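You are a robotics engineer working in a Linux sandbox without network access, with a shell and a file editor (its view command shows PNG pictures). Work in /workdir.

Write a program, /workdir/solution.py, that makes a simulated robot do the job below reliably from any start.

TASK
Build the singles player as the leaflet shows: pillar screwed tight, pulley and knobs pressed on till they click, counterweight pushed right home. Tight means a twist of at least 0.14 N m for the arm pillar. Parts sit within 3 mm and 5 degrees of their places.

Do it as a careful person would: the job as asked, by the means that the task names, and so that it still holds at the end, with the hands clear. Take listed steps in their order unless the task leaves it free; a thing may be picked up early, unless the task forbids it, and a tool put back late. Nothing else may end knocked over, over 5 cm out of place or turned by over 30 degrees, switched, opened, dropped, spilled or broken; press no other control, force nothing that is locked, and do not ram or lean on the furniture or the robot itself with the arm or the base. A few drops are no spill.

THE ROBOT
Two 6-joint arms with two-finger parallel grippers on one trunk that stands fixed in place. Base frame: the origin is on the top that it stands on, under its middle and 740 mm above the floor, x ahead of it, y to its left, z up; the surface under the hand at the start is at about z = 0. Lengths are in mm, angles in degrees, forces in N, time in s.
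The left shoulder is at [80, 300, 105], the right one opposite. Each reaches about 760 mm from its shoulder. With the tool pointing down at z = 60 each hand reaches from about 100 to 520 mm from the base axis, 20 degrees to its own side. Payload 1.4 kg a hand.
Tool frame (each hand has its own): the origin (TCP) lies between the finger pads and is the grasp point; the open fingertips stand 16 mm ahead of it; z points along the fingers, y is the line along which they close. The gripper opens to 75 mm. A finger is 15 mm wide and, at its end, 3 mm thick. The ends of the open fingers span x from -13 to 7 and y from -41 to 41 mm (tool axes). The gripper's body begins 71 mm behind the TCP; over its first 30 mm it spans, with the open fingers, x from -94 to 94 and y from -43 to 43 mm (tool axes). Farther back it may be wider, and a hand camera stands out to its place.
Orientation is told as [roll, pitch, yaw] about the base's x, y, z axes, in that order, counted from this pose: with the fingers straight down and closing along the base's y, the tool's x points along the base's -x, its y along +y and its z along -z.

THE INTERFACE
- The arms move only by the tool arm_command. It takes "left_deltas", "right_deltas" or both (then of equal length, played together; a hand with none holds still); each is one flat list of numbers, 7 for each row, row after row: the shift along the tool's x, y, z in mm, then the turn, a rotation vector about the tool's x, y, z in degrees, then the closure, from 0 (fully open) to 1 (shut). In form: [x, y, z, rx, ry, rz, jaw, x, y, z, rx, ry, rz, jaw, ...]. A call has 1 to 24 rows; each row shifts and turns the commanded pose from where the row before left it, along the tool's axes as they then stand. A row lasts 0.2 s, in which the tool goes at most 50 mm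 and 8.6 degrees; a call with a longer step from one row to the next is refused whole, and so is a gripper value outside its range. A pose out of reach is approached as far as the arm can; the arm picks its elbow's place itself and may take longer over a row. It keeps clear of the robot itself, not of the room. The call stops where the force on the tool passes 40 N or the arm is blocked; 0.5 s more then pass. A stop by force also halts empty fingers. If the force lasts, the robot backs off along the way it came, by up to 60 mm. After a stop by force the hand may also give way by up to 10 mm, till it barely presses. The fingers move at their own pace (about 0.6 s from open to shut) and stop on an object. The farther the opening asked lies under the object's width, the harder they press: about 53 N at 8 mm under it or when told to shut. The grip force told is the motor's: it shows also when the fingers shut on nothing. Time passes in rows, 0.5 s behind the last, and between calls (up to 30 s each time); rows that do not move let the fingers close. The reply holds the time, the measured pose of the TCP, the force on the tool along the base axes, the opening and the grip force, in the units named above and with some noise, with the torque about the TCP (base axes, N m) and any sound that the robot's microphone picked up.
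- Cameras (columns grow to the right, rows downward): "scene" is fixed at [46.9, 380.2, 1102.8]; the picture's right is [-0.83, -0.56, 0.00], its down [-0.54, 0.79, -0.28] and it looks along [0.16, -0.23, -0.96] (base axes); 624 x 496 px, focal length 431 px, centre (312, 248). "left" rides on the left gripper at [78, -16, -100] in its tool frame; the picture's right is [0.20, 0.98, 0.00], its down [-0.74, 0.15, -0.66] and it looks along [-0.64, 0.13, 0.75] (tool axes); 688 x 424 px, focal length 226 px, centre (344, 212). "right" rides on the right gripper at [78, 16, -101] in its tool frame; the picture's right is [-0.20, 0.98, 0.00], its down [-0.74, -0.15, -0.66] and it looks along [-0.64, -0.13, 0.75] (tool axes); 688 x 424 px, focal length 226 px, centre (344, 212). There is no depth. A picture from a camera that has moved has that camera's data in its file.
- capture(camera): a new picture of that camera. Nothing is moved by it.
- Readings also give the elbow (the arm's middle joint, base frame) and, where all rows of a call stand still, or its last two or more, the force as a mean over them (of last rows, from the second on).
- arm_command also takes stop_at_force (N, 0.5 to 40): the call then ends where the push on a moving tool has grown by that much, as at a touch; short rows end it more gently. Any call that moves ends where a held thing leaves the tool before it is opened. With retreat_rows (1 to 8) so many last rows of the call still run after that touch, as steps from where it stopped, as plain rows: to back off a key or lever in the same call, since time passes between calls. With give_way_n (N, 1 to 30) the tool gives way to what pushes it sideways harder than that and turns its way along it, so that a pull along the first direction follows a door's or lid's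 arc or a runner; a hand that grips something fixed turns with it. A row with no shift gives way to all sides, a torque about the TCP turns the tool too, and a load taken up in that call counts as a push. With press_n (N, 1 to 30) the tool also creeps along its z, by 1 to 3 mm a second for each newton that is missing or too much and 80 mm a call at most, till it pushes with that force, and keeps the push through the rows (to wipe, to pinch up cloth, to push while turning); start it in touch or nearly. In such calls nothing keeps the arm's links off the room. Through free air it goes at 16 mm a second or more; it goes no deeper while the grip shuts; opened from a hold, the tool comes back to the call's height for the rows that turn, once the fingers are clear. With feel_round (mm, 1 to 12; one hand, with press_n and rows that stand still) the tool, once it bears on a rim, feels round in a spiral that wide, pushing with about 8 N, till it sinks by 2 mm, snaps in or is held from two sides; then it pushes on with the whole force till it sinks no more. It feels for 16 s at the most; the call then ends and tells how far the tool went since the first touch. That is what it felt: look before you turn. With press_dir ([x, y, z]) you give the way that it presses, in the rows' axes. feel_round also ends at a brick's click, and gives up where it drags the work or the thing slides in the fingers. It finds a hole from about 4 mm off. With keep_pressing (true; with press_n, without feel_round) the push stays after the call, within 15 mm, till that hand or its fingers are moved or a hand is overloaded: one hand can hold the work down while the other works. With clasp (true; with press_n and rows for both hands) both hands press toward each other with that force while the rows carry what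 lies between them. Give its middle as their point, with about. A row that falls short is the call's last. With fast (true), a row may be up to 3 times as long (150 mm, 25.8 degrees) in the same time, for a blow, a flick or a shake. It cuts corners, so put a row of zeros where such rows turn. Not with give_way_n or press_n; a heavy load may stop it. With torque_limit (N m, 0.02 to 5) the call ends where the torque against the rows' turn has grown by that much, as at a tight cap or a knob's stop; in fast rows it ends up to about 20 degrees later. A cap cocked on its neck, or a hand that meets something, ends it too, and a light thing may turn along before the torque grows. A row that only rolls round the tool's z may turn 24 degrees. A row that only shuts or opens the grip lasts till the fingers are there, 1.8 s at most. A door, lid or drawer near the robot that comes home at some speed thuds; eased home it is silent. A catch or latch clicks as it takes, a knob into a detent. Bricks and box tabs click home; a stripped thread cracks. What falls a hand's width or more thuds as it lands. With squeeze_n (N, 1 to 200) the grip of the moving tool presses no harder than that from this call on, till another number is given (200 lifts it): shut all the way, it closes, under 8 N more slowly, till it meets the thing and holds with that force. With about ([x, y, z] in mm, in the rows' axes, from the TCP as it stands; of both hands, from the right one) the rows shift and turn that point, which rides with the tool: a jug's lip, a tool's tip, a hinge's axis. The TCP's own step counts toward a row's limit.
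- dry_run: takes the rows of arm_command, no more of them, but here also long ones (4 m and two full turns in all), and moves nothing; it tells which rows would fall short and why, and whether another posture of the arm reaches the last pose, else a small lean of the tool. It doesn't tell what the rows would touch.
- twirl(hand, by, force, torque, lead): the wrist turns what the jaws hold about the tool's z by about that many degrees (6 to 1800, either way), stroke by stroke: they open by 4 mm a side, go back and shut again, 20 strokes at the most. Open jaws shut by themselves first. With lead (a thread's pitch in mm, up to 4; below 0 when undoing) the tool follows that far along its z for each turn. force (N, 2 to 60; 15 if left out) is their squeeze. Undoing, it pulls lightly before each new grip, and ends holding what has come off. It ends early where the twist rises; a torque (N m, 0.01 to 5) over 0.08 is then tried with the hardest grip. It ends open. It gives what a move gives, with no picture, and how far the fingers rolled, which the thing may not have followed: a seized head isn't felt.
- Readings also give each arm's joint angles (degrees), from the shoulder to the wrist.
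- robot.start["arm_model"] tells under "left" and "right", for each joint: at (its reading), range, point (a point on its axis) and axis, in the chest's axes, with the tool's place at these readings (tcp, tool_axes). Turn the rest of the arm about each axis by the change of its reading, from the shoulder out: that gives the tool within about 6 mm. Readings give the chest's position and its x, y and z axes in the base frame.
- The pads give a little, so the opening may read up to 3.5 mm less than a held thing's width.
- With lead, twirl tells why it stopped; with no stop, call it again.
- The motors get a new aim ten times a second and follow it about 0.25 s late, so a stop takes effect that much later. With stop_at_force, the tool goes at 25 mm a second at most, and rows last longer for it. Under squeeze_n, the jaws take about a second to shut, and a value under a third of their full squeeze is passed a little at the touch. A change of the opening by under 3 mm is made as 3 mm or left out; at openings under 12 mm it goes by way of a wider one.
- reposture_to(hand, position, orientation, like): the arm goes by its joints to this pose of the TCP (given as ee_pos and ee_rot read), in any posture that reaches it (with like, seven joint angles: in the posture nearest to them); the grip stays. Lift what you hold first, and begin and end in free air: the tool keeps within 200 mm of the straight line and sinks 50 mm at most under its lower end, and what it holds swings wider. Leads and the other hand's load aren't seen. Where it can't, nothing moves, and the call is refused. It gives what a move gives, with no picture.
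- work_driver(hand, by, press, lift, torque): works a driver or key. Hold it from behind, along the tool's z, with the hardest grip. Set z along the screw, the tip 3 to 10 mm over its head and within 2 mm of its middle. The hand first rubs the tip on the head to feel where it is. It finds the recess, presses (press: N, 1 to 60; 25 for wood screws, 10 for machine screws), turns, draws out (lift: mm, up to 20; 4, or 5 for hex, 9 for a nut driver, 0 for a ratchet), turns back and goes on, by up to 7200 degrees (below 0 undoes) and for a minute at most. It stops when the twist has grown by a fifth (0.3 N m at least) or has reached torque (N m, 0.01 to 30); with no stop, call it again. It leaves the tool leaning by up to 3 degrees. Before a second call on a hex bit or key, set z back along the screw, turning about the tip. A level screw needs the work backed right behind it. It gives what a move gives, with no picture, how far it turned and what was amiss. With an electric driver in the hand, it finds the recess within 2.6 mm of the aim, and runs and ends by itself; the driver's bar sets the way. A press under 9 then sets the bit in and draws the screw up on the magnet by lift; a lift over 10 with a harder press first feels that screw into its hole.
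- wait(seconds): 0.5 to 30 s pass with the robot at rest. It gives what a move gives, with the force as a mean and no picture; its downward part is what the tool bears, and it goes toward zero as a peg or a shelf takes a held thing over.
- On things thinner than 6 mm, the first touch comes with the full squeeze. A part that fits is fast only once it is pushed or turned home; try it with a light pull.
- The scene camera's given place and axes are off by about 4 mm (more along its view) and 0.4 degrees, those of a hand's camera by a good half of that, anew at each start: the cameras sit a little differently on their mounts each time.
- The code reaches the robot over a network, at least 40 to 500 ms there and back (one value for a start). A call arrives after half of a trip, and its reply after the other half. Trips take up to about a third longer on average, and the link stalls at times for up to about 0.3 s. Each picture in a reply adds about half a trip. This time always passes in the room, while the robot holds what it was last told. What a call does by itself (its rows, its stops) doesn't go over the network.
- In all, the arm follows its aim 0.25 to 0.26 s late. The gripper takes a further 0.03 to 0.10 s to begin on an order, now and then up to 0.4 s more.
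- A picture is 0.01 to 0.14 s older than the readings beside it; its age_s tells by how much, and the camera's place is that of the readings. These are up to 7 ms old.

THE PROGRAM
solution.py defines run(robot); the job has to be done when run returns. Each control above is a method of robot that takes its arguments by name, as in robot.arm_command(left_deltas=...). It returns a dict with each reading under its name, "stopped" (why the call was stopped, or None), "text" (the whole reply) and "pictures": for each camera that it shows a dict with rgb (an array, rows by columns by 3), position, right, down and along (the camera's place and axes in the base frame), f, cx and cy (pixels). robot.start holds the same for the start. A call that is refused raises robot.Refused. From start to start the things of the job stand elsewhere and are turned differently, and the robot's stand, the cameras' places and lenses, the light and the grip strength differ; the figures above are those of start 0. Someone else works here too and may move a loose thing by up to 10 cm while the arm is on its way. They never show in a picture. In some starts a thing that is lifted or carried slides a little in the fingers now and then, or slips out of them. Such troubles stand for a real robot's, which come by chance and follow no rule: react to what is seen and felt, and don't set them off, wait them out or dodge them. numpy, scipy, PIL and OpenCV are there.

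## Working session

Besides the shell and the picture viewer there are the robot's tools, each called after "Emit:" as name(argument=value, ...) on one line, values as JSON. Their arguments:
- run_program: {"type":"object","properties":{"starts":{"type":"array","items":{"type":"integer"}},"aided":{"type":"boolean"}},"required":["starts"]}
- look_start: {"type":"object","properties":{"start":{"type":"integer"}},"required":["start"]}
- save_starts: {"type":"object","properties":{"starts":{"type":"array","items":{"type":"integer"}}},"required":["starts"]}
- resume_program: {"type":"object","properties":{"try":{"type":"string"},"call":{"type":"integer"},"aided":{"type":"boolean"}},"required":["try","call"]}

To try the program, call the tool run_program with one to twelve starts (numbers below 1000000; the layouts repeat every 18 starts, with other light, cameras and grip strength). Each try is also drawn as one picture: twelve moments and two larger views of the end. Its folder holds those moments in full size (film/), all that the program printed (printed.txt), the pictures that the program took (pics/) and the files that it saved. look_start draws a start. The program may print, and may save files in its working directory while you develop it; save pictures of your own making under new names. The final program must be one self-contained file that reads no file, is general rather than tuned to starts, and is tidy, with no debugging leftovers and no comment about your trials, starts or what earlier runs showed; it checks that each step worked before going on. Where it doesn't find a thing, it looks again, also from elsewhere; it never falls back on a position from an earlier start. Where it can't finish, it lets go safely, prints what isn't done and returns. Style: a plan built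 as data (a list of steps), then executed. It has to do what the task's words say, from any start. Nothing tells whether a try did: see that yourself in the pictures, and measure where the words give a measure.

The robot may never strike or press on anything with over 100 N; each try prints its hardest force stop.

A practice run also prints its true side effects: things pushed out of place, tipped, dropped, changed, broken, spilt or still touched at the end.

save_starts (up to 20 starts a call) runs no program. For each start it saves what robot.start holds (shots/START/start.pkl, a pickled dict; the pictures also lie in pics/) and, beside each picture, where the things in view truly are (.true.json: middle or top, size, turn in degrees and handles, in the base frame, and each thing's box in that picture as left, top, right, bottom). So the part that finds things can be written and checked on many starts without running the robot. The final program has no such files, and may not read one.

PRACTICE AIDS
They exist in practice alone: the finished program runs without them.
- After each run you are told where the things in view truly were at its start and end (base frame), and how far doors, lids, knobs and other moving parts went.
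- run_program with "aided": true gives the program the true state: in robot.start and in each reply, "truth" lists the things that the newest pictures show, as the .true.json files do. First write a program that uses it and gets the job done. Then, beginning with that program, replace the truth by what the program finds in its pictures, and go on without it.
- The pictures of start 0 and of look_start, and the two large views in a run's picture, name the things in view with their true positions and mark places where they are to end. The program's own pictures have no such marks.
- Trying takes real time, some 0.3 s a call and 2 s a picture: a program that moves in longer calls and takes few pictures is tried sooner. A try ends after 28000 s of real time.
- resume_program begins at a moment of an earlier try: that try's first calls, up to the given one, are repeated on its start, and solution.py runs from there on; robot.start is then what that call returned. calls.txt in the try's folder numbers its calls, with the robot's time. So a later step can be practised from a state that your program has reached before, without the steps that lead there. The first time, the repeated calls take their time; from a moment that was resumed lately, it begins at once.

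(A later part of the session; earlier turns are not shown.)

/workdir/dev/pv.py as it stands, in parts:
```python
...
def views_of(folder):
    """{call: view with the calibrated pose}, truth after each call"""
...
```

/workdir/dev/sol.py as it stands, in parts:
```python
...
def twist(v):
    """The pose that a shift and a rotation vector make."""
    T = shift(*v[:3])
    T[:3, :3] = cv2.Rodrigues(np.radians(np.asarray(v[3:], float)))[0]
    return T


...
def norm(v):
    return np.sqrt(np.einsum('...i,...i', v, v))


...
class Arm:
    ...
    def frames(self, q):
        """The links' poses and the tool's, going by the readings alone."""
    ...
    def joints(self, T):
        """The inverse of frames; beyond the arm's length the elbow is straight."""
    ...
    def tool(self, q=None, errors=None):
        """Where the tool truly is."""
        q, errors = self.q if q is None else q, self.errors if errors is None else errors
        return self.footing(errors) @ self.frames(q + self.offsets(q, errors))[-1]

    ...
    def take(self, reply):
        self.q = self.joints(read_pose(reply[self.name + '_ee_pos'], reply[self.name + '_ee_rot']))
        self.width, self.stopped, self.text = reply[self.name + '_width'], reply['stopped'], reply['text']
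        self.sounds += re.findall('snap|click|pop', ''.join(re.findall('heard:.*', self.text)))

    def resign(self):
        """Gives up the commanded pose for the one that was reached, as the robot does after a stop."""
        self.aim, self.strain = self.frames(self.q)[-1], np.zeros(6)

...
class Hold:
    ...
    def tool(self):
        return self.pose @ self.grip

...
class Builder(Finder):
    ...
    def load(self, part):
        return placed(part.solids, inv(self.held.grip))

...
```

```bash
cd /workdir; grep -n "built 7" runs/039_start235/log.txt; awk '/built 7/{f=1} f' runs/039_start235/log.txt | cut -c1-260 | head -70; head -30 runs/039_start235/log.txt | grep gauge
```

```text
151:== checkpoint 477: built 7
195:== checkpoint 1272: built 7
196:== checkpoint 1272: built 7
197:== checkpoint 1272: built 7
== checkpoint 477: built 7
[477 t885] plan arm rest right to [220.   0.   8.] cost [0.6 0.1] q [ 23.  37.  74.  69.  89. 109.] [ 65.  25.  91.  63.  89. -26.]
[482 t897] study rest merit [0.84 0.83] change [ 2.2 -2.4  0.   0.   0.  86.2] at [450. -84.  28.] 0  TRUE [450.0, -85.0, 32.0] yaw -90.0 tilt 0
[482 t897] plan arm rest right to [220.   0.   8.] cost [0.1 0. ] q [29. 36. 74. 56. 97. 28.] [ 62.  13. 107.  46.  82. -28.]
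[485 t902] study rest merit [0.87 0.81] change [ 1.7  1.   0.   0.   0.  -0.7] at [451. -85.  28.] 0  TRUE [450.0, -85.0, 32.0] yaw -90.0 tilt 0
[489 t909] grasp right lean 15 width -0.5 miss [-0.9  0.   0.8  0.  -0.3  0.1]
[491 t910]   held sup 0.83 116 slid [ 0.2 -0.2  0.2  0.   0.   0. ] 
[494 t916]   held sup 0.78 115 slid [ 0.  -0.3  0.3  0.   0.   0. ] 
    [497] push 3 short -0.5 miss [1.2 0.  0.2 0.  0.3 0.1] f [1.4, 2.2, 7.0]
[501 t926] study rest merit [0.89 0.83] change [ 1.8 -1.1  0.   0.   0.  -3. ] at [222.  -2.  28.] 0  TRUE [220.0, -3.0, 32.0] yaw -1.0 tilt 0
[501 t926] plan arm rest left final cost [0.  0.1] q [ 62.  15. 105.  51. 100.  60.] [ 8. 26. 82. 57. 92. 19.]
[507 t940] study rest merit [0.84 0.77] change [-2.6 -0.6  0.   0.   0.   3.4] at [219.  -3.  28.] 0  TRUE [220.0, -3.0, 32.0] yaw -1.0 tilt 0
[513 t949] TROUBLE arm rest the arm rest is not rightly between the fingers
[515 t952] plan arm rest left final cost [0.  0.2] q [ 61.  13. 108.  45.  80. -25.] [  7.  29.  77.  69.  73. -71.]
[518 t957] study rest merit [0.33 0.5 ] change [0. 0. 0. 0. 0. 0.] at [219.  -3.  28.] 0  TRUE [252.0, -15.0, 14.0] yaw 97.0 tilt 90
[518 t957] TROUBLE arm rest the arm rest is not where it was
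[538 t1006] find arm rest 4 0.85 [248. -16.  14.] 90  TRUE [252.0, -15.0, 14.0] yaw 97.0 tilt 90
[611 t1016] TROUBLE arm rest no hand can take the arm rest to its seat
[664 t1156] find arm rest 14 0.48 [225. 273.  14.] 90  TRUE [252.0, -15.0, 14.0] yaw 97.0 tilt 90
[720 t1302] find tone arm 14 0.85 [415.  64.  19.] 0  TRUE [358.0, 60.0, 19.0] yaw -90.0 tilt 0
[720 t1302] find volume knob 14 0.85 [ 336. -109.   17.] 0  TRUE [338.0, -107.0, 17.0] yaw 48.0 tilt 0
[720 t1302] find speed knob 14 0.88 [ 387. -131.   17.] 0  TRUE [387.0, -129.0, 17.0] yaw -100.0 tilt 0
[720 t1302] find arm rest 14 0.8 [247. -16.  14.] 90  TRUE [252.0, -15.0, 14.0] yaw 97.0 tilt 90
[720 t1302] find counterweight 14 0.79 [354. -17.  23.] 90  TRUE [355.0, -15.0, 23.0] yaw -90.0 tilt 90
[798 t1318] TROUBLE arm rest no hand can take the arm rest to its seat
[848 t1443] find arm rest 14 0.65 [385. 155.  16.] 90  TRUE [252.0, -15.0, 14.0] yaw 97.0 tilt 90
[848 t1443] TROUBLE arm rest no hand can take the arm rest to its seat
[904 t1591] find arm rest 14 0.63 [234. 221.  14.] 90  TRUE [252.0, -15.0, 14.0] yaw 97.0 tilt 90
[904 t1591] TROUBLE arm rest no hand can take the arm rest to its seat
[960 t1737] find arm rest 14 0.44 [448. 339.  66.] 0  TRUE [252.0, -15.0, 14.0] yaw 97.0 tilt 90
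[1013 t1866] find tone arm 14 0.83 [415.  67.  19.] 0  TRUE [358.0, 60.0, 19.0] yaw -90.0 tilt 0
[1013 t1866] find volume knob 14 0.87 [ 339. -106.   17.] 0  TRUE [338.0, -107.0, 17.0] yaw 48.0 tilt 0
[1013 t1866] find speed knob 14 0.84 [ 388. -128.   17.] 0  TRUE [387.0, -129.0, 17.0] yaw -100.0 tilt 0
[1013 t1866] find arm rest 14 0.84 [248. -15.  14.] 90  TRUE [252.0, -15.0, 14.0] yaw 97.0 tilt 90
[1013 t1866] find counterweight 14 0.79 [356. -14.  23.] 90  TRUE [355.0, -15.0, 23.0] yaw -90.0 tilt 90
[1090 t1881] TROUBLE arm rest no hand can take the arm rest to its seat
[1143 t2024] find arm rest 14 0.51 [410.  60.  28.] 0  TRUE [252.0, -15.0, 14.0] yaw 97.0 tilt 90
[1194 t2154] find tone arm 14 0.83 [416.  66.  19.] 0  TRUE [358.0, 60.0, 19.0] yaw -90.0 tilt 0
[1194 t2154] find volume knob 14 0.8 [ 338. -107.   17.] 0  TRUE [338.0, -107.0, 17.0] yaw 48.0 tilt 0
[1194 t2154] find speed knob 14 0.79 [ 388. -129.   17.] 0  TRUE [387.0, -129.0, 17.0] yaw -100.0 tilt 0
[1194 t2154] find arm rest 14 0.82 [247. -15.  14.] 90  TRUE [252.0, -15.0, 14.0] yaw 97.0 tilt 90
[1194 t2154] find counterweight 14 0.78 [354. -15.  23.] 90  TRUE [355.0, -15.0, 23.0] yaw -90.0 tilt 90
[1271 t2168] TROUBLE arm rest no hand can take the arm rest to its seat
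FAILED arm rest no hand can take the arm rest to its seat
== checkpoint 1272: built 7
== checkpoint 1272: built 7
== checkpoint 1272: built 7
[1272 t2195] plan volume knob left final cost [0.1 0.1] q [55. 39. 75. 43. 85. -3.] [ 18.  12. 105.  40.  87.   0.]
[1276 t2203] study knob merit [0.84 0.8 ] change [-1.2 -2.4  0.   0.   0.   0. ] at [ 337. -109.   17.] 0  TRUE [338.0, -107.0, 17.0] yaw 48.0 tilt 0
[1284 t2213] grasp left lean 23 width -1.8 miss [-0.7 -0.6 -1.   1.7 -0.2 -0.3]
[1286 t2215]   held sup 0.76 139 slid [ 0.9  0.8 -0.6  0.   0.   0. ] 
[1289 t2219]   held sup 0.69 140 slid [ 1.3  0.6 -1.1  0.   0.   0. ]  TRUE rel[-1.7  1.3 21. ] yaw 86.0 tilt 0
[1289 t2219]   seat sup [0.68] [ 0.5  0.6 -0.6  0.1 -0.2  0.2]
    [1292] creep 13.5 True short 13.8 lateral [-1.3 -0.6  0.5] rot [-0.1  0.3  0. ]
[1293 t2223]   held sup 0.7 136 slid [ 1.5  0.5 -1.3  0.   0.   0. ]  TRUE rel[ 1.2  0.8 14. ] yaw 87.0 tilt 1
[1293 t2223]   seat sup [0.67] [-0.6 -1.2 -0.8  0.1 -0.2  0. ]
    [1300] creep 6.5 True short 6.0 lateral [ 0.  -0.2  0. ] rot [0.3 1.1 0. ]
    [1303] push 4 short 1.2 miss [-0.1 -0.3 -0.4  0.1  0.1  0. ] f [0.5, 0.9, 11.0]
[1303 t2236] enter 1.2 of 9
   [1309] arm_command : heard: snap
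    [1309] push 30 short -0.8 miss [ 4.2 -0.4  3.1  0.1  0.4 -0.1] f [-1.0, 0.7, 22.5] snap
[1313 t2249]   seat sup [0.76] [-2.1 -1.5  0.7 -0.3 -0.2 -0.6]
[1313 t2249] check knob merit [0.53 0.8 ] [ 0.3  0.1  0.5 -0.2  0.6  0. ] fast False  TRUE rel[0.1 0.  0. ] yaw 87.0 tilt 0 plinth [360.0, 252.0] 10.0
== checkpoint 1313: built 8
[1313 t2249] plan speed knob right final cost [0.1 0.1] q [ 27.  13. 112.  32.  88.  -3.] [65. 38. 66. 53. 87. -5.]
[1318 t2259] study knob merit [0.88 0.82] change [-0.1  0.4  0.   0.   0.   0. ] at [ 388. -129.   17.] 0  TRUE [387.0, -129.0, 17.0] yaw -100.0 tilt 0
[1321 t2264] grasp right lean 22 width -1.6 miss [-0.8 -0.4  0.9  0.  -0.1  0.5]
[1323 t2266]   held sup 0.77 108 slid [-0.6 -0.2  0.   0.   0.   0. ] 
[1326 t2270]   held sup 0.74 109 slid [-0.3 -0.2 -0.1  0.   0.   0. ]  TRUE rel[-1.7 -1.2 21. ] yaw -60.0 tilt 1
[1326 t2270]   seat sup [0.81] [-0.5 -0.2 -0.3  0.2  0.   0.2]
gauge [ 0.32  1.03  0.    0.    0.   -0.26] [ 0.8  0.1  0.4  0.8  2.5 -1.1  0.4  0.1  0.5  5.4 -2.9 -0.7 -0.2 -0.8] [ 0.  -0.2  0.5 -0.1  0.3  0.9  0.4  0.1  0.7  3.4 -0.6 -0.1 -0.2 -0.6]
```

```bash
cd /workdir && cat src/f_find.py
```

```text
# ---------------------------------------------------------------- finding the loose parts

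SEARCH_ORDER = [PLATTER, TONE_ARM, HUB, ADAPTER, IDLER, BEARING, VOLUME_KNOB, SPEED_KNOB, PULLEY, REST, WEIGHT, PILLAR]
Pattern = namedtuple('Pattern', 'ways steps levels colours weights')
Find = namedtuple('Find', 'merit pose support')
MERIT = attrgetter('merit')
PLAUSIBLE, SURE = .56, .77      # merits of a find


def samples(solids, heights):
    """Points at these heights in the solids, which count for their colours, and round them, which count against."""
    dots = dots_of(solids)
    spans = (np.arange(low - 8, high + 8, 2.) for low, high in zip(dots.min(0)[:2], dots.max(0)))
    grid = np.array(list(itertools.product(*spans, heights)))
    gaps = np.array([solid.gap(grid) for solid in solids])
    colours = np.array([NAMES.index(solid.colour) for solid in solids])[gaps.argmin(0)]
    zones, present, rows = ((gaps.min(0) < -1, 1), (abs(gaps.min(0) - 5.5) < 2, -.7)), np.unique(colours), []
    for colour, (where, weight) in itertools.product(present, zones):
        points = np.random.default_rng(0).permutation(grid[where & (colours == colour)])[:80]
        rows += [(*point, colour, weight / len(points) / len(present)) for point in points]
    rows = np.array(rows)
    return rows[:, :3], rows[:, 3].astype(int), rows[:, 4]


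class Chart:
    """The colours that the pictures agree on, on a grid at two heights over the ground."""
    PITCH, LEVELS = 2.5, (4., 12.)

    def __init__(self, cell, views, spots):
        self.corner = spots.min(0)[:2] - 110
        counts = ((np.ptp(spots, axis=0)[:2] + 220) / self.PITCH).astype(int)
        flat = self.corner + self.PITCH * np.moveaxis(np.indices(counts), 0, -1)
        floor = np.dstack([flat, cell.ground(np.dstack([flat, 0 * flat[..., 0]]))])
        self.points = np.array([floor + level * UP for level in self.LEVELS])
        points, screens = self.points.reshape(-1, 3), cell.fixtures()
        votes = np.zeros((len(points), len(NAMES)), np.float32)
        on_table = (abs(points[:, 1] - cell.mat[1, 3]) < TABLE_END) & (points[:, 0] > -55)
        for view in views:
            near = np.flatnonzero(on_table & (norm(points - view.eye) < 600))
            near = near[view.sees(points[near], screens)]
            u, v = view.pixels(points[near]).round().astype(int).T
            votes[near, view.names[v, u]] += np.square(300 / norm(points[near] - view.eye))
        self.shares = (votes @ LIKENESS / (votes.sum(1, keepdims=True) + .1)).reshape(*self.points.shape[:3], -1)

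    def blank(self, solids):
        """Wipes out what these solids account for."""
        for solid in solids:
            near = norm(self.points - solid.centre) < solid.radius + 4
            near[near] = solid.gap(self.points[near]) < 4
            self.shares[near] = 0

    def pattern(self, part, attitude):
        """The part's samples as steps on the grid, for each of its turns."""
        X = shift(*-part.middle(attitude)[:2], -part.lowest(attitude)) @ attitude
        points, colours, weights = samples(placed(part.solids, X), self.LEVELS)
        turns = [rz(yaw) for yaw in part.yaws(attitude, 5 if part.folds else 15)]
        steps = np.array([np.round(move(T, points)[:, :2] / self.PITCH) for T in turns]).astype(int)
        return Pattern([T @ attitude for T in turns], steps, np.searchsorted(self.LEVELS, points[:, 2]), colours, weights)

    def rough_match(self, pattern):
        """How well the pattern matches at each cell, on average over its turns."""
        reach, match = abs(pattern.steps).max(), 0
        for level, colour in set(zip(pattern.levels, pattern.colours)):
            own = (pattern.levels == level) & (pattern.colours == colour)
            kernel = np.zeros((2 * reach + 1,) * 2, np.float32)
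            np.add.at(kernel, tuple(np.moveaxis(pattern.steps[:, own] + reach, -1, 0)), pattern.weights[own])
            match += cv2.filter2D(self.shares[level, ..., colour], -1, kernel, borderType=cv2.BORDER_CONSTANT)
        return match / len(pattern.ways)

    def best_turns(self, pattern, cells):
        """The turns of the pattern that match best at any of these cells, as (score, attitude, spot)."""
        at = np.clip(cells[:, None] + pattern.steps[:, None], 0, np.array(self.shares.shape[1:3]) - 1)
        scores = self.shares[pattern.levels, at[..., 0], at[..., 1], pattern.colours] @ pattern.weights
        best = scores.max(1)
        tops = [k for k in np.argsort(-best) if best[k] >= max(best[k - 1], best[(k + 1) % len(best)])][:3]
        return [(best[k], pattern.ways[k], self.corner + self.PITCH * cells[scores[k].argmax()]) for k in tops]

    def guesses(self, part):
        """The likeliest places of the part, each as a list of the attitudes and spots to try there."""
        patterns = [self.pattern(part, attitude) for attitude in part.attitudes()]
        match = np.max([self.rough_match(pattern) for pattern in patterns], axis=0)
        peaks = np.argwhere((match == cv2.dilate(match, np.ones((11, 11)))) & (match > max(.02, .3 * match.max())))
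        around, places = np.array(list(itertools.product(range(-3, 4), repeat=2))), []
        for peak in sorted(peaks, key=lambda peak: -match[tuple(peak)])[:30]:
            options = [option for pattern in patterns for option in self.best_turns(pattern, peak + around)]
            top = max(score for score, _, _ in options)
            places.append((top, [(way, spot) for score, way, spot in options if score > .7 * top]))
        return [options for top, options in sorted(places, key=lambda place: -place[0]) if top > .1]


class Finder(Cell):
    def open_spots(self):
        """A grid over the table, where a part might lie."""
        spots = np.array(list(itertools.product(range(-50, 560, 30), range(-570, 571, 30), [0.])))
        spots += np.c_[0 * spots[:, 0], self.mat[1, 3] + 0 * spots[:, 0], 0 * spots[:, 0]]
        spots[:, 2] = self.ground(spots) + 10
        return spots[np.min([solid.gap(spots) for solid in self.fixtures()], axis=0) > 6]

    def clearness(self, arm, q, spots):
        """How well the arm's camera shows each spot from that posture, from 0 to 1."""
        camera = arm.tool(q) @ arm.mount
        rays = unmove(camera, spots)
        steep = (camera[2, 3] - spots[:, 2]) / norm(rays)
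        worth = self.in_frame(camera, spots) * np.minimum(330 / norm(rays) * np.minimum(steep + .3, 1), 1) ** 3
        seen = np.flatnonzero(worth > .1)
        for solid in [*placed(PLINTH[:1], self.plinth), *MAST, *arm.body(q)[1][:2], self.other(arm).body(PARKED)[1][0]]:
            worth[seen] *= ~solid.hides(camera[:3, 3], spots[seen], 8)
        return worth

    def survey(self, spots, known=()):
        """Takes pictures till each spot has been seen well from two places, counting the known ones."""
        lack = 1.3 - sum(self.clearness(view.arm, view.q, spots) for view in known) * np.ones(len(spots))
        offers = [(arm, q, self.clearness(arm, q, spots)) for arm in self.arms for q, _ in self.lookouts(arm)]
        obstacles, chosen = {arm: self.obstacles(arm, parked=True) for arm in self.arms}, []
        while len(chosen) < 14:
            gains = [np.minimum(worth, np.maximum(lack, 0)) @ np.maximum(lack, 0) for _, _, worth in offers]
            if max(gains) < min(1.5, len(spots) / 20):
                break
            arm, q, worth = offers.pop(np.argmax(gains))
            if self.room(arm, q, obstacles[arm], 45) >= 45 and not arm.cramped(q):
                chosen.append((arm, q))
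                lack -= worth
        views = []
        for arm in self.arms:
            for q in sorted((q for own, q in chosen if own is arm), key=lambda q: q[0]):
                self.park(self.other(arm))
                self.travel(arm, q, margin=40)
                views.append(self.look(arm))
        return views

    def refind_plinth(self):
        """Finds the plinth after it has been moved."""
        was = self.plinth
        views = self.survey(move(was, [(x, y, 12) for x in range(-210, 211, 60) for y in range(-180, 181, 60)]))
        rough = self.find_flat(views, PLINTH, GROUND, PLINTH_TOP, (30, 30, 20), heading(was[:, 0]) + np.r_[-60, 0, 60])
        model = PLINTH + placed(self.assembly(), inv(was))
        self.plinth = max((fit(views, model, rough @ rz(yaw), FLAT) for yaw in (0, 180)), key=SUPPORT).pose

    def rated(self, views, part, seen, screens):
        """A fit's merit, by the part's edges and by its colours."""
        contrasts = [view.contrast(placed(part.solids, seen.pose), screens) for view in views]
        contrasts = [value for value in contrasts if value is not None]
        return .65 * seen.support + .35 * np.mean(contrasts) if contrasts and seen.count >= 40 else 0.

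    def unlikeliness(self, part, X):
        """What speaks against a pose: that the part is in something, reaches into the mat or overhangs it too far."""
        dots, middle = dots_of(placed(part.solids, X)), part.middle(X)
        if min(solid.gap(middle) for solid in self.things(part)) < -3:
            return 1.
        low = dots[dots[:, 2] < MAT_TOP - 2]
        amiss = self.on_mat(low).max() if len(low) else -self.on_mat(middle)
        plainer = X[2, 2] < -.5 and part is ADAPTER     # upside down it has fewer edges to show, so it fits too easily
        return .04 * np.clip(amiss - 1, 0, 5) + .03 * (X[2, 2] < .5) + .1 * plainer

    def settled(self, views, part, attitude, spot, rounds):
        """The part's best fit near the spot: lying flat, on either side of an edge, or leaning off it."""
        X, screens = self.laid(part, attitude, spot), self.things(part)

        def tried(start, spread, handicap=0.):
            seen = fit(views, part.solids, start, spread, None, rounds, screens, .02)
            Y = shift(z=part.lowest(start) - part.lowest(seen.pose)) @ seen.pose
            return Find(self.rated(views, part, seen, screens) - self.unlikeliness(part, Y) - handicap, Y, seen.support)

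        floors = np.unique(self.ground(circle(7, 0, 6) + part.middle(X)))
        flat = max((tried(shift(z=floor - part.lowest(X)) @ X, (6, 6, .5, .05, .05, 10)) for floor in floors), key=MERIT)
        leaning = [self.propped(part, Y) for Y in (X, flat.pose)]
        return max([flat, *(tried(Y, (6, 6, 2.5, 6, 6, 10), .03) for Y in leaning if norm(Y[2, :3] - X[2, :3]) > .02)],
                   key=MERIT)

    def perched(self, views, part, X, spread):
        """The part's best fit near X if it rests on other things, at whatever height and slant."""
        things = self.things(part)
        seen = fit(views, part.solids, X, spread, screens=things, swell=.005)
        gap = Obstacles([TABLE, *placed(MAT, self.mat), *things]).room(placed(part.solids, seen.pose), 9, -9)
        return Find((self.rated(views, part, seen, things) - .04) * (abs(gap) < 7), seen.pose, seen.support)

    @staticmethod
    def by_colour(views, part, X):
        """The pose near X, free in all directions, that matches the part's colours best."""
        solids, middle = placed(part.solids, X), part.middle(X)
        points, colours, weights = samples(solids, np.arange(part.lowest(X) + 2, dots_of(solids)[:, 2].max(), 3))

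        def pose(v):
            return shift(*middle) @ twist(v) @ shift(*-middle)

        def score(v):
            pixels = [np.clip(view.pixels(move(pose(v), points)), 0, view.size - 1).round().astype(int) for view in views]
            return sum(LIKENESS[view.names[at[:, 1], at[:, 0]], colours] @ weights for view, at in zip(views, pixels))

        return pose(best_of(score, (0, 0, 15, 0, 0, 0), (25, 25, 15, 12, 12, 30), 14, 300)) @ X

    def nearest_views(self, views, point):
        showing = [view for view in views if view.sees(point[None], self.things())[0]]
        return sorted(showing, key=lambda view: norm(view.eye - point))[:4]

    def find(self, part, views, chart, hint=None):
        """The best of the fits at the places that the chart suggests; the weight is first looked for in its cradle."""
        best, places = Find(0., None, 0.), chart.guesses(part)
        cradle = [(levelled(self.mat, 0) @ ry(90), move(self.mat, CRADLE[0].centre))]
        for place in [cradle] * (part is WEIGHT) + places:
            nearest = self.nearest_views(views, part.middle(self.laid(part, *place[0])))
            found = max((self.settled(nearest, part, *guess, COARSE[2:6]) for guess in place), key=MERIT)
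            best = max(best, found._replace(merit=found.merit - .12 * (len(nearest) < 2)), key=MERIT)
            if best.merit > (PLAUSIBLE if place is cradle else SURE):
                return best
        starts = [place[0] for place in places[:4]] + [(way, hint) for way in part.attitudes()[:2] if hint is not None]
        for X in (self.laid(part, *start) for start in starts if best.merit < PLAUSIBLE + .1):
            nearest = self.nearest_views(views, part.middle(X) + 40 * UP)
            best = max(best, self.perched(nearest, part, self.by_colour(nearest, part, X), (6, 6, 6, 6, 6, 8)), key=MERIT)
        return best

    def seek(self, parts, around=None, known=(), mirages=()):
        """Looks for these parts, the large ones first: round the given point, and then all over the table.

        Mirages are places that are known to deceive.
        """
        for reach in [160] * (around is not None) + [None]:
            spots = self.open_spots()
            spots = spots[norm(spots - around * (1, 1, 0)) < reach] if reach else spots
            views, known = [*known, *self.survey(spots, known)], ()
            chart = Chart(self, views, spots)
            chart.blank([solid for part, X in self.loose.items() for solid in placed(part.solids, X)])
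            chart.blank([rod(40, 0, 80, at=shift(*spot[:2])) for spot in mirages])
            for part in sorted(parts, key=SEARCH_ORDER.index):
                merit, X, _ = self.find(part, views, chart, around)
                if merit > PLAUSIBLE:
                    self.loose[part] = X
                    chart.blank(placed(part.solids, X))
            parts = [part for part in parts if part not in self.loose]
            if not parts:
                break

    def right_way_round(self, view, part, X):
        """X, or X turned end for end if the picture plainly shows on which end the part's blind bore opens."""
        for pose, other in itertools.permutations((X, X @ part.flip)):
            darkness = view.darkness(pose, self.things(part))
            if darkness is not None and abs(darkness - .15) > .08:
                return pose if darkness > .15 else other
        return X

    def study(self, views, part):
        """Corrects a loose part's pose by close pictures; the worse it fits, the more widely it is tried."""
        X = self.loose[part]
        attitude, spot = untilted(X), part.middle(X)
        best = self.settled(views, part, attitude, spot, COARSE)
        if not self.lies_low(part, X):
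            best = max(best, self.perched(views, part, X, (5, 5, 2.5, 3, 3, 5)), key=MERIT)
        if best.merit < SURE:
            best = max(best, *(self.settled(views, part, attitude, spot + way, FINE[1:]) for way in circle(3.5, 0, 6)),
                       key=MERIT)
        for ways, wanted in (([attitude], 1 if part is REST else SURE - .04), (part.attitudes(), SURE - .08)):
            if best.merit < wanted:
                rival = max((self.settled(views, part, rz(yaw) @ way, spot, COARSE)
                             for way in ways for yaw in part.yaws(way, 30)), key=MERIT)
                best = rival if rival.merit > best.merit + .02 else best
        screens = self.things(part)
        seen = fit(views[-1:], part.solids, best.pose, (2, 2, .2, .1, .1, 2), None, FINE[1:], screens, .02)
        merit = self.rated(views[-1:], part, seen, screens) - .02
        if merit < PLAUSIBLE and (seen.support < .6 or merit < .4):        # shiny metal shows little colour
            raise Astray(f'the {part.name} is not where it was')
        self.loose[part] = self.right_way_round(views[-1], part, seen.pose) if part.blind else seen.pose
```

```bash
cd /workdir && cat dev/tr.py; python3 dev/tr.py 039_start235 503 518 2>&1 | cut -c1-220; awk 'NR>=586{c=substr($4,1,1); if($4=="arm_command")c="A"; else if($4=="capture")c="c"; else if($4=="dry_run")c="."; else c="["$4"]"; if((NR-586)%100==0) printf "\n%d t=%s ", $1,$2; printf "%s", c} END{print ""}' runs/037_start235/calls.txt
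```

```text
"""trace of calls: tr.py RUN n0 n1"""
from pv import *
run,n0,n1=sys.argv[1],int(sys.argv[2]),int(sys.argv[3])
f='/workdir/runs/'+run;d=__import__('pickle').load(open(f+'/data.pkl','rb'))
c,get,out,d=views_of(run)
for i,(n,k,r,p) in enumerate(d['log']):
    N=i+1+d['n0']
    if not n0<=N<=n1: continue
    if 't' not in r: print(N,n,r['text'][:200].replace('\n',' '));continue
    for a in c.arms: a.take(r)
    names=[a for a in c.arms if a.name+'_deltas' in k or k.get('hand')==a.name or k.get('camera')==a.name]
    for a in names:
        T=a.tool();rows=np.array(k.get(a.name+'_deltas',[0]*7)).reshape(-1,7)
        print(N,n[:7],a.name[0],'t',r['t'],'rows',len(rows),'jaw',round(75*(1-rows[-1,6]),1),'w',a.width,'tcp',T[:3,3].round(1),'z',T[:3,2].round(2),'y',T[:3,1].round(2),'f',r[a.name+'_force'],{x:y for x,y in k.items() if 'deltas' not in x and x!='press_dir'},(r['stopped'] or '')[:60])
503 arm_com r t 932.4 rows 24 jaw 26.6 w 27.0 tcp [ 235.1 -442.   229.3] z [ 0.38 -0.3  -0.87] y [ 0.61  0.79 -0.01] f [0.9, 2.7, -4.8] {} 
504 arm_com r t 934.2 rows 4 jaw 26.6 w 27.0 tcp [ 195.  -461.8  238.5] z [ 0.33 -0.39 -0.86] y [0.78 0.63 0.01] f [1.3, -1.2, 1.9] {} 
505 dry_run every row is in reach
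506 arm_com l t 940.2 rows 24 jaw 22.4 w 22.8 tcp [223.7 -10.1  88.2] z [ 0.26 -0.03 -0.96] y [ 0.06  1.   -0.01] f [0.0, 1.2, 1.0] {} 
507 capture taken
508 arm_com l t 942.5 rows 4 jaw 22.4 w 22.8 tcp [226.9  -9.1  71.9] z [ 0.3  -0.02 -0.95] y [ 0.    1.   -0.02] f [2.6, -1.5, 10.7] {} 
509 arm_com l t 944.7 rows 7 jaw 22.4 w 22.8 tcp [214.7  -1.6  39.2] z [ 0.25  0.01 -0.97] y [-0.01  1.    0.01] f [0.5, -0.1, 2.1] {} 
510 arm_com l t 945.7 rows 1 jaw 22.4 w 22.8 tcp [216.2  -1.8  39.9] z [ 0.26  0.01 -0.97] y [-0.01  1.    0.01] f [2.6, -6.7, 1.0] {} 
511 arm_com l t 946.8 rows 1 jaw 22.4 w 22.8 tcp [215.5  -2.1  45. ] z [ 0.27 -0.   -0.96] y [-0.01  1.   -0.01] f [1.4, -1.8, -1.0] {} 
512 arm_com l t 947.8 rows 1 jaw 22.4 w 22.8 tcp [216.6  -2.5  44.8] z [ 0.27 -0.   -0.96] y [-0.01  1.   -0.01] f [-0.2, 1.4, -0.8] {} 
513 arm_com l t 949.0 rows 1 jaw 0.0 w 0.0 tcp [216.7  -2.8  44.7] z [ 0.27 -0.01 -0.96] y [-0.01  1.   -0.01] f [0.3, 0.2, -0.4] {'squeeze_n': 200} 
514 arm_com l t 950.2 rows 1 jaw 6.0 w 6.0 tcp [217.1  -3.1  44.9] z [ 0.27 -0.01 -0.96] y [-0.01  1.   -0.01] f [1.7, -0.8, -0.1] {'squeeze_n': 200} 
515 arm_com l t 952.1 rows 5 jaw 6.0 w 6.0 tcp [217.2  -0.8  83.7] z [ 0.27  0.   -0.96] y [-0.01  1.    0.  ] f [0.1, 0.0, -1.9] {} 
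516 dry_run every row is in reach
517 arm_com l t 957.4 rows 20 jaw 26.6 w 27.0 tcp [218.6   0.5  84.3] z [ 0.   -0.25 -0.97] y [1.   0.02 0.  ] f [0.4, -2.3, -0.1] {} 
518 capture taken

586 t=1015.5 .A.Ac.AAc.Ac.Ac.AAc.AAc.AAc.AAc.AAc.AAc.AAc.AA.Ac.Ac.AAc.AA.Ac.Ac.AAc.AAc.AAc.AAc.Ac.Ac.AAc.A.Ac.Ac.
686 t=1254.5 Ac.Ac.Ac.AA................................................A.Ac.AAc.AAc.AAc.AAc.Ac.AA.AAc.Ac.AAc.AAc
786 t=1400.8 .Ac.AAc.Ac.AAcA.A.AAc.Ac.Ac.Ac.AAc.AAc.AAc.AAc.Ac.AAc.AA.Ac.Ac.AAc.AAc.AA.AAc.Ac.Ac.Ac.AAc.AAc.AAc.A
886 t=1659.2 c.AAc.AA.Ac.Ac.Ac.Ac.AAc.AA................................................A.AAc.AAc.AAc.Ac.AAc.Ac.A
986 t=1792.3 c.AAc.A.Ac.Ac.AAc.AAc.Ac.AAc.AA.Ac.Ac.AAc.Ac.AAc.Ac.AAc.AAc.Ac.AAc.AA.AAc.AAc.AAc.AAc.AA............
1086 t=2020.1 ...................................A.Ac.AAc.Ac.AAc.Ac.Ac.Ac.Ac.AAc.Ac.AAc.AA.Ac.Ac.Ac.AA.Ac.Ac.AAc.A
1186 t=2201.8 Ac.AAc.AAc.AAAc.Ac.Ac.AAAc.AA.Ac.Ac.AAc.AAc.A...............................................A
```

```bash
cd /workdir && cat dev/pv.py; cat > dev/hov.py <<'E'
"""commanded vs reached at the ends of long travels: hov.py RUN..."""
from pv import *
import pickle
for run in sys.argv[1:]:
    d=pickle.load(open('/workdir/runs/'+run+'/data.pkl','rb'))
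    c,get,out,_=views_of(run)
    L=d['log']; res=[]
    for a in c.arms: a.take(d['start']); a.resign()
    for i,(n,k,r,p) in enumerate(L):
        if 't' not in r: continue
        for a in c.arms: a.take(r)
        for a in c.arms:
            if a.name+'_deltas' in k and n=='arm_command':
                rows=np.array(k[a.name+'_deltas']).reshape(-1,7)
                for row in rows: a.aim=a.aim@twist(row[:6])
                if r['stopped'] or 'press_n' in k: a.resign()
                if i+1<len(L) and L[i+1][0]=='capture' and a.tool()[2,3]<135 and (L[i-1][0]=='dry_run' or L[i-2][0]=='dry_run'):
                    e=(a.frames(a.q)[-1]-a.aim)[:3,3]
                    res.append((round(norm(e[:2]),1),i+1,a.name[0],len(rows),(a.q-a.joints(a.aim)).round(1),norm(rows[-3:,:3]).round(0)))
            if n=='reposture_to' and k['hand']==a.name: a.resign()
    print(run,len(res),'median',np.median([x[0] for x in res]))
    for x in sorted(res,key=lambda x:-x[0])[:4]: print('   ',*x)
E
cd dev && export OMP_NUM_THREADS=1 OPENBLAS_NUM_THREADS=1 && python3 hov.py 039_start235 036_start162 036_start163 036_start166 036_start168 2>&1 | cut -c1-200
```

```text
import sys;sys.path.insert(0,'/workdir/dev')
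from solh import *
def views_of(folder):
    """{call: view with the calibrated pose}, truth after each call"""
    f='/workdir/runs/'+folder;R=Replay(f,_pk_load(f)['n0']);d=_pk_load(f)
    class F: start=__import__('pickle').load(open('/workdir/shots/0/start.pkl','rb'));Refused=Exception
    spy=Spy(F);c=spy.restore(f,min(d['cks']),Cell);T=dict(spy.truth);out={}
    for i,(n,k,r,p) in enumerate(d['log']):
        for t in r.get('truth') or []: T[t['name']]=t
        if 't' in r:
            for a in c.arms: a.take(r)
        if n=='capture' and k['camera']!='scene':
            arm=c.arms[k['camera']=='right'];out[i+1+d['n0']]=(arm,arm.q,arm.width,R.files[i],p[k['camera']],dict(T),c.other(arm).q)
    def get(n):
        arm,q,w,file,p,T,q2=out[n];rgb=cv2.imread(file)[...,::-1].copy();v=View(dict(p,rgb=rgb));v.names=arm.camera.colour_names(v);v.arm,v.q,v.width,v.truth=arm,q,w,T;v.beside=sum(c.other(arm).body(q2),[]);arm.aim_view(v);return v
    return c,get,out,d
def _pk_load(f): return __import__('pickle').load(open(f+'/data.pkl','rb'))
def tile(v,solids,centre,half=45,sc=5,draw=True):
    u=v.pixels(centre[None])[0].round().astype(int);o=u-half
    im=cv2.resize(np.pad(v.rgb[...,::-1],((200,200),(200,200),(0,0)))[o[1]+200:o[1]+200+2*half,o[0]+200:o[0]+200+2*half],None,fx=sc,fy=sc,interpolation=cv2.INTER_CUBIC)
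    if draw:
        P=np.vstack([s.edges(v.eye)[0] for s in solids]);P=P[v.sees(P,(),solids)]
        for x,y in (v.pixels(P)-o+.5)*sc-.5: cv2.circle(im,(int(round(x)),int(round(y))),1,(0,255,0),-1)
    return im
def sheet(ims,n=4):
    h=max(i.shape[0] for i in ims);w=max(i.shape[1] for i in ims)
    ims=[np.pad(i,((0,h-i.shape[0]),(0,w-i.shape[1]),(0,0))) for i in ims];ims+=[0*ims[0]]*(-len(ims)%n)
    cv2.imwrite('/workdir/dev/v.png',np.vstack([np.hstack(ims[i:i+n]) for i in range(0,len(ims),n)]))
def seat_of(v,c,part):
    f=fit([v],PLINTH,c.plinth,(5,5,4,1,1,1.5));return f.pose@PLAN[PARTS.index(part)].seat
039_start235 28 median 2.7
    6.0 1275 l 5 [-0.3 -0.2  0.3 -0.2  1.2  0.5] [19. 14. 11.]
    5.6 1325 r 12 [-0.5 -0.7  1.2 -0.7  0.5  0.2] [27. 16.  9.]
    5.2 1317 r 18 [-0.8 -0.8  0.3 -0.5  0.1  0.1] [26. 16. 10.]
    4.4 273 l 22 [0.1 0.1 0.9 0.1 0.  0.6] [ 6. 16. 10.]
036_start162 34 median 3.35
    6.5 197 l 24 [-0.4 -0.6  1.   0.4 -0.7 -0.7] [22. 13.  9.]
    6.3 234 l 16 [-0.  -0.2  0.4  1.  -0.2 -0.2] [14.  9.  7.]
    6.0 590 r 12 [-0.4 -0.6  0.4  0.3  0.5 -0.2] [11.  6.  4.]
    5.5 310 l 20 [-0.3  0.3  0.5  0.7 -0.5 -0.5] [ 7. 17. 10.]
036_start163 32 median 3.2
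    6.4 667 r 12 [-0.5 -1.1  1.3 -0.4  0.4  0.3] [27. 16.  9.]
    5.7 125 l 24 [-0.1 -0.6  1.   0.1 -0.4  0.9] [18. 11.  7.]
    5.0 475 r 4 [-0.3 -0.8  0.7  0.2  0.4  0.4] [17. 12.  9.]
    4.6 265 l 10 [ 0.6  0.7  0.8 -0.6  0.1 -0.1] [2. 2. 1.]
036_start166 31 median 2.1
    7.2 337 l 23 [-0.4 -0.2  0.7  0.8  0.4  0.2] [ 8. 18. 10.]
    5.6 460 l 1 [-0.2 -2.   3.  -1.  -0.  -0.4] [10.]
    5.5 224 l 21 [-0.3 -0.3  0.8  0.2  0.5 -0.6] [13.  9.  6.]
    5.3 364 l 16 [ 0.3 -1.1  1.7 -0.6  0.5  0.5] [32. 19. 10.]
036_start168 30 median 2.8
    8.3 654 r 18 [-0.1 -1.2  1.7  0.2 -0.9 -0.3] [11.  8.  6.]
    6.8 729 r 5 [ 0.1 -0.6  0.3  1.5 -0.6  1.1] [12. 28. 12.]
    6.7 720 r 16 [ 0.9  0.4  0.1  0.5 -0.5  0. ] [15. 10.  7.]
    5.9 681 r 18 [ 0.6 -0.8 -0.1  1.2 -0.4  0.5] [21. 21.  7.]
```

```bash
cd /workdir && sed -n '795,806p;1190,1232p;1274,1278p' runs/037_start235/calls.txt | awk '{printf "%s %s %s | ", $1,$2,$4} END{print ""}'; ls runs/037_start235/pics | grep png | sort -n | awk '{printf "%d:%s ", NR-3, $1} END{print ""}' | cut -c1500-; grep -n capture runs/037_start235/calls.txt | awk '{split($1,a,":"); printf "%d:%s ", NR, a[1]} END{print ""}' | cut -c700-
```

```text
795 1417.7 capture | 796 1418.2 dry_run | 797 1423.8 arm_command | 798 1426.8 arm_command | 799 1427.1 capture | 800 1458.3 arm_command | 801 1461.2 dry_run | 802 1466.8 arm_command | 803 1467.2 dry_run | 804 1472.8 arm_command | 805 1474.4 arm_command | 806 1474.8 capture | 1190 2211.9 arm_command | 1191 2212.2 capture | 1192 2212.8 dry_run | 1193 2218.4 arm_command | 1194 2222.0 arm_command | 1195 2222.3 capture | 1196 2223.0 dry_run | 1197 2228.6 arm_command | 1198 2234.2 arm_command | 1199 2235.4 arm_command | 1200 2235.7 capture | 1201 2236.3 dry_run | 1202 2241.5 arm_command | 1203 2241.8 capture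 | 1204 2242.3 dry_run | 1205 2246.1 arm_command | 1206 2246.5 capture | 1207 2247.1 dry_run | 1208 2252.7 arm_command | 1209 2258.3 arm_command | 1210 2259.9 arm_command | 1211 2260.2 capture | 1212 2260.8 dry_run | 1213 2266.4 arm_command | 1214 2269.6 arm_command | 1215 2269.9 dry_run | 1216 2273.9 arm_command | 1217 2274.2 capture | 1218 2274.7 dry_run | 1219 2277.6 arm_command | 1220 2277.8 capture | 1221 2278.4 dry_run | 1222 2284.1 arm_command | 1223 2285.7 arm_command | 1224 2286.0 capture | 1225 2286.6 dry_run | 1226 2292.2 arm_command | 1227 2293.4 arm_command | 1228 2293.7 capture | 1229 2299.8 dry_run | 1230 2305.2 arm_command | 1231 2305.5 dry_run | 1232 2305.9 dry_run | 1274 2321.3 dry_run | 1275 2321.7 dry_run | 1276 2322.0 dry_run | 1277 2322.3 dry_run | 1278 2323.4 arm_command | 
.png 91:642_left.png 92:646_left.png 93:649_left.png 94:652_left.png 95:656_left.png 96:660_left.png 97:665_left.png 98:669_left.png 99:673_left.png 100:677_left.png 101:681_left.png 102:688_right.png 103:691_right.png 104:695_right.png 105:701_left.png 106:704_left.png 107:708_left.png 108:713_left.png 109:717_left.png 110:721_left.png 111:724_left.png 112:727_left.png 113:731_left.png 114:736_right.png 115:739_right.png 116:742_right.png 117:746_right.png 118:749_right.png 119:804_left.png 120:808_left.png 121:813_left.png 122:817_left.png 123:821_left.png 124:824_left.png 125:831_right.png 126:834_right.png 127:838_right.png 128:843_right.png 129:846_right.png 130:850_right.png 131:853_right.png 132:857_right.png 133:865_left.png 134:868_left.png 135:871_left.png 136:874_left.png 137:878_left.png 138:882_left.png 139:886_left.png 140:890_left.png 141:893_left.png 142:897_left.png 143:903_right.png 144:907_right.png 145:911_right.png 146:915_right.png 147:922_left.png 148:925_left.png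 149:928_left.png 150:931_left.png 151:935_left.png 152:940_left.png 153:944_left.png 154:947_left.png 155:951_left.png 156:957_right.png 157:960_right.png 158:963_right.png 159:966_right.png 160:970_right.png 161:1027_left.png 162:1031_left.png 163:1035_left.png 164:1038_left.png 165:1042_left.png 166:1045_left.png 167:1048_left.png 168:1052_left.png 169:1057_right.png 170:1061_right.png 171:1065_right.png 172:1069_right.png 173:1072_right.png 174:1076_right.png 175:1082_left.png 176:1085_left.png 177:1089_left.png 178:1092_left.png 179:1097_left.png 180:1100_left.png 181:1104_left.png 182:1108_left.png 183:1111_left.png 184:1115_left.png 185:1122_right.png 186:1126_right.png 187:1130_right.png 188:1134_right.png 189:1189_left.png 190:1193_left.png 191:1196_left.png 192:1200_left.png 193:1203_left.png 194:1206_left.png 195:1209_left.png 196:1212_left.png 197:1216_left.png 198:1219_left.png 199:1223_left.png 200:1230_right.png 201:1233_right.png 202:1236_right.png 203:1242_left.png 204:1245_left.png 205:1249_left.png 206:1253_left.png 207:1257_left.png 208:1261_left.png 209:1266_left.png 210:1270_left.png 211:1273_left.png 212:1278_left.png 213:1284_right.png 214:1287_right.png 215:1291_right.png 216:1295_right.png 
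106:650 107:654 108:658 109:662 110:666 111:669 112:672 113:676 114:681 115:684 116:687 117:690 118:693 119:748 120:752 121:756 122:760 123:764 124:767 125:774 126:777 127:781 128:785 129:788 130:792 131:795 132:799 133:806 134:809 135:812 136:815 137:819 138:823 139:827 140:831 141:834 142:838 143:844 144:847 145:851 146:855 147:862 148:865 149:868 150:871 151:875 152:879 153:883 154:886 155:890 156:896 157:899 158:902 159:905 160:909 161:965 162:969 163:973 164:976 165:980 166:983 167:986 168:990 169:995 170:998 171:1002 172:1006 173:1009 174:1013 175:1019 176:1022 177:1026 178:1029 179:1033 180:1036 181:1040 182:1044 183:1047 184:1051 185:1058 186:1062 187:1066 188:1070 189:1124 190:1128 191:1131 192:1135 193:1138 194:1141 195:1144 196:1147 197:1151 198:1154 199:1158 200:1164 201:1167 202:1170 203:1176 204:1179 205:1183 206:1187 207:1191 208:1195 209:1200 210:1203 211:1206 212:1211 213:1217 214:1220 215:1224 216:1228 
```

```bash
cd /workdir && cat > /tmp/st.py <<'E'
import pickle,glob,re
for f in sorted(glob.glob('/workdir/runs/0[0-3]*/data.pkl')):
    try: d=pickle.load(open(f,'rb'))
    except Exception as e: continue
    if 'log' not in d: continue
    hits=[(i+1,re.search('stops so far.*',l[2]['text'])[0]) for i,l in enumerate(d['log']) if 'stops so far' in l[2]['text']]
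    st=[(i+1,l[2]['stopped'][:110]) for i,l in enumerate(d['log']) if l[2].get('stopped') and 'torque' not in l[2]['stopped'] and 'twist' not in l[2]['stopped']]
    if hits or st: print(f.split('/')[-2],len(d['log']),len(hits),hits[:1],hits[-1:],st[:3])
E
python3 /tmp/st.py 2>&1 | cut -c1-420 | tail -30; for r in 037 039; do awk 'NR<=520{if($4=="arm_command")c="A"; else if($4=="capture")c="c"; else if($4=="dry_run")c="."; else c="["substr($4,1,3)"]"; if((NR-1)%130==0) printf "\n%d t=%s ", $1,$2; printf "%s", c} END{print ""}' runs/${r}_start235/calls.txt; done
```

```text
025_start107 658 0 [] [] [(603, 'stopped in row 3 (right hand): it sank and bears again, or is held from two sides; the commanded pose is now t'), (643, 'stopped in row 3 (right hand): it sank and bears again, or is held from two sides; the commanded pose is now t')]
025_start111 913 0 [] [] [(904, 'stopped in row 3 (left hand): it sank and bears again, or is held from two sides; the commanded pose is now th')]
025_start90 721 0 [] [] [(662, 'stopped in row 3 (right hand): it sank and bears again, or is held from two sides; the commanded pose is now t'), (713, 'stopped in row 3 (left hand): it sank and bears again, or is held from two sides; the commanded pose is now th')]
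025_start94 889 0 [] [] [(316, 'stopped in row 3 (left hand): it sank and bears again, or is held from two sides; the commanded pose is now th'), (852, 'stopped in row 3 (right hand): it sank and bears again, or is held from two sides; the commanded pose is now t')]
026_start108 683 0 [] [] [(266, 'stopped in row 3 (left hand): it sank and bears again, or is held from two sides; the commanded pose is now th'), (624, 'stopped in row 3 (right hand): it sank and bears again, or is held from two sides; the commanded pose is now t')]
026_start112 1136 0 [] [] [(909, 'stopped in row 3 (right hand): it sank and bears again, or is held from two sides; the commanded pose is now t')]
026_start113 662 0 [] [] [(275, 'stopped in row 3 (right hand): it sank and bears again, or is held from two sides; the commanded pose is now t')]
026_start114 725 0 [] [] [(674, 'stopped in row 3 (right hand): it sank and bears again, or is held from two sides; the commanded pose is now t')]
026_start117 661 0 [] [] [(255, 'stopped in row 3 (left hand): it sank and bears again, or is held from two sides; the commanded pose is now th'), (647, 'stopped in row 3 (right hand): it sank and bears again, or is held from two sides; the commanded pose is now t')]
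026_start119 778 0 [] [] [(286, 'stopped in row 9 (right hand): the held thing left the tool; the commanded pose is now the measured one'), (770, 'stopped in row 3 (right hand): it sank and bears again, or is held from two sides; the commanded pose is now t')]
026_start120 978 0 [] [] [(258, 'stopped in row 3 (left hand): it sank and bears again, or is held from two sides; the commanded pose is now th'), (922, 'stopped in row 3 (right hand): it sank and bears again, or is held from two sides; the commanded pose is now t')]
026_start122 619 0 [] [] [(610, 'stopped in row 3 (left hand): it sank and bears again, or is held from two sides; the commanded pose is now th')]
026_start130 780 6 [(773, 'stops so far: 1')] [(780, 'stops so far: 1')] [(278, 'stopped in row 3 (left hand): it sank and bears again, or is held from two sides; the commanded pose is now th'), (426, 'stopped in row 3 (right hand): it sank and bears again, or is held from two sides; the commanded pose is now t'), (592, 'stopped in row 3 (right hand): it sank and bears again, or is held from two sides; the commanded 
027_start145 724 0 [] [] [(709, 'stopped in row 3 (right hand): it sank and bears again, or is held from two sides; the commanded pose is now t')]
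027_start147 1476 726 [(124, 'stops so far: 1')] [(1476, 'stops so far: 3, the hardest at 40 N')] [(124, 'stopped in row 1 (left hand): the arm was blocked (hand on something outside); the commanded pose is now the m'), (157, 'stopped in row 1 (left hand): the arm was blocked (hand on something outside); the commanded pose is now the m'), (294, 'stopped in row 1 (left hand): the force on the tool passed its limit at 
027_start148 757 0 [] [] [(143, 'stopped in row 3 (left hand): it sank and bears again, or is held from two sides; the commanded pose is now th')]
027_start154 747 0 [] [] [(274, 'stopped in row 3 (left hand): it sank and bears again, or is held from two sides; the commanded pose is now th'), (695, 'stopped in row 3 (left hand): it sank and bears again, or is held from two sides; the commanded pose is now th'), (734, 'stopped in row 3 (left hand): it sank and bears again, or is held from two sides; the commanded pose is now th')]
027_start156 799 0 [] [] [(254, 'stopped in row 3 (left hand): it sank and bears again, or is held from two sides; the commanded pose is now th')]
027_start157 702 0 [] [] [(376, 'stopped in row 5 (left hand): the held thing left the tool; the commanded pose is now the measured one')]
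027_start158 704 0 [] [] [(275, 'stopped in row 3 (left hand): it sank and bears again, or is held from two sides; the commanded pose is now th'), (690, 'stopped in row 3 (left hand): it sank and bears again, or is held from two sides; the commanded pose is now th')]
027_start159 761 0 [] [] [(711, 'stopped in row 3 (right hand): it sank and bears again, or is held from two sides; the commanded pose is now t')]
036_start163 691 0 [] [] [(520, 'stopped in row 3 (left hand): it sank and bears again, or is held from two sides; the commanded pose is now th')]
036_start166 775 0 [] [] [(719, 'stopped in row 3 (right hand): it sank and bears again, or is held from two sides; the commanded pose is now t')]
036_start170 619 0 [] [] [(135, 'stopped in row 3 (right hand): it sank and bears again, or is held from two sides; the commanded pose is now t'), (348, 'stopped in row 3 (right hand): it sank and bears again, or is held from two sides; the commanded pose is now t'), (610, 'stopped in row 3 (right hand): it sank and bears again, or is held from two sides; the commanded pose is now t')]
036_start172 756 0 [] [] [(535, 'stopped in row 3 (right hand): it sank and bears again, or is held from two sides; the commanded pose is now t'), (747, 'stopped in row 3 (left hand): it sank and bears again, or is held from two sides; the commanded pose is now th')]
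036_start173 760 0 [] [] [(748, 'stopped in row 3 (right hand): it sank and bears again, or is held from two sides; the commanded pose is now t')]
036_start174 699 0 [] [] [(639, 'stopped in row 3 (right hand): it sank and bears again, or is held from two sides; the commanded pose is now t')]
036_start176 722 0 [] [] [(175, 'stopped in row 3 (left hand): it sank and bears again, or is held from two sides; the commanded pose is now th'), (708, 'stopped in row 3 (left hand): it sank and bears again, or is held from two sides; the commanded pose is now th')]
036_start177 725 0 [] [] [(527, 'stopped in row 3 (left hand): it sank and bears again, or is held from two sides; the commanded pose is now th'), (672, 'stopped in row 3 (right hand): it sank and bears again, or is held from two sides; the commanded pose is now t')]
036_start219 1051 0 [] [] [(199, 'stopped in row 3 (left hand): it sank and bears again, or is held from two sides; the commanded pose is now th'), (222, 'stopped in row 3 (left hand): it sank and bears again, or is held from two sides; the commanded pose is now th'), (268, 'stopped in row 3 (left hand): it sank and bears again, or is held from two sides; the commanded pose is now th')]

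1 t=4.5 AAAcAcAcAcAcAcc.AAc.Ac.Ac.Ac.Ac.Ac.A.AAc.Ac.AAc.Ac.Ac.Ac.AA.Ac.Ac.Ac.Ac.AAc.Ac.Ac.AAc.AAc.AAc.AA.Ac.Ac.Ac.Ac.A...Ac.AAAAAc.AcAAAcA
131 t=274.9 AAAAAAA[rep]AAAAAAAAAAAAAAAAAc.AcAAAAc.AcAAAAAAAAcAAAAAAAAAAAAc..AcAAAAc.AcAAAAcAAAAAAAAAAAAAAAAAc..AcAAAAc.AcAAAAAcAAAAAAAAAAAAc.Ac.A
261 t=469.3 cAAAAAAAc.AAA.Ac.Ac.AAc.Ac.Ac.AAc.AcAAAAAAc.AcAAAcAAAAAAAAAc.AcAAAAAc.AcAAAAAcAAAAAAAAAAAAAAAAc...A.AAc.AcAAAAAc.AcAAAAAAAc.AA.AAc
391 t=677.6 AAAAc.AAcAAcAAAAAAAAAAAAAAc.AcAAAAAAAAAAAAAAAAAAAAAAAAAAAAAAAAAAAAAAAAAAAAAAAAAAAAAAAAAAAAAAAAAAAAAAAAAAAAAc.A.AAcAAAAAA.AAcAA.A.A

1 t=4.5 AAAcAcAcAcAcAcc.AAc.Ac.Ac.Ac.Ac.Ac.A.AAc.Ac.AAc.Ac.Ac.Ac.AA.Ac.Ac.Ac.Ac.AAc.Ac.Ac.AAc.AAc.AAc.AA.Ac.Ac.Ac.Ac.A...Ac.AAAAAc.AcAAAAc
131 t=278.4 AAAAAAAA[rep]AAAAAAAAAAAAAAAAAc.AcAAAAAc.AcAAAAAcAAAAAAAAAAAAAc..AcAAAAc.AcAAAAcAAAAAAAAAAAAAAAAAc..AcAAAAAc.AcAAAAcAAAAAAAAAAAAc.Ac.A
261 t=471.6 cAAAAAAAAAc.AcAAAcAAAAAAAAAc.AcAAAAAc.AcAAAAAcAAAAAAAAAAAAAAAc...A.AAc.AcAAAAAc.AcAAAAAAAAc.AA.AAcAAAAc.AAcAAAcAAAAAAAAAAAA[rep]AAAAAc
391 t=685.5 .AcAAAAAAAAAAAAAAAAAAAAAAAAAAAAAAAAAAAAAAAAAAAAAAAAAAAAAAAAAAAAAAAAAAAAAAAAAAAAAAAAAAAc.A.Ac.AcAAAAAc.AcAAAAAAc.AA.AcAAAAAAAA.AcAA
```

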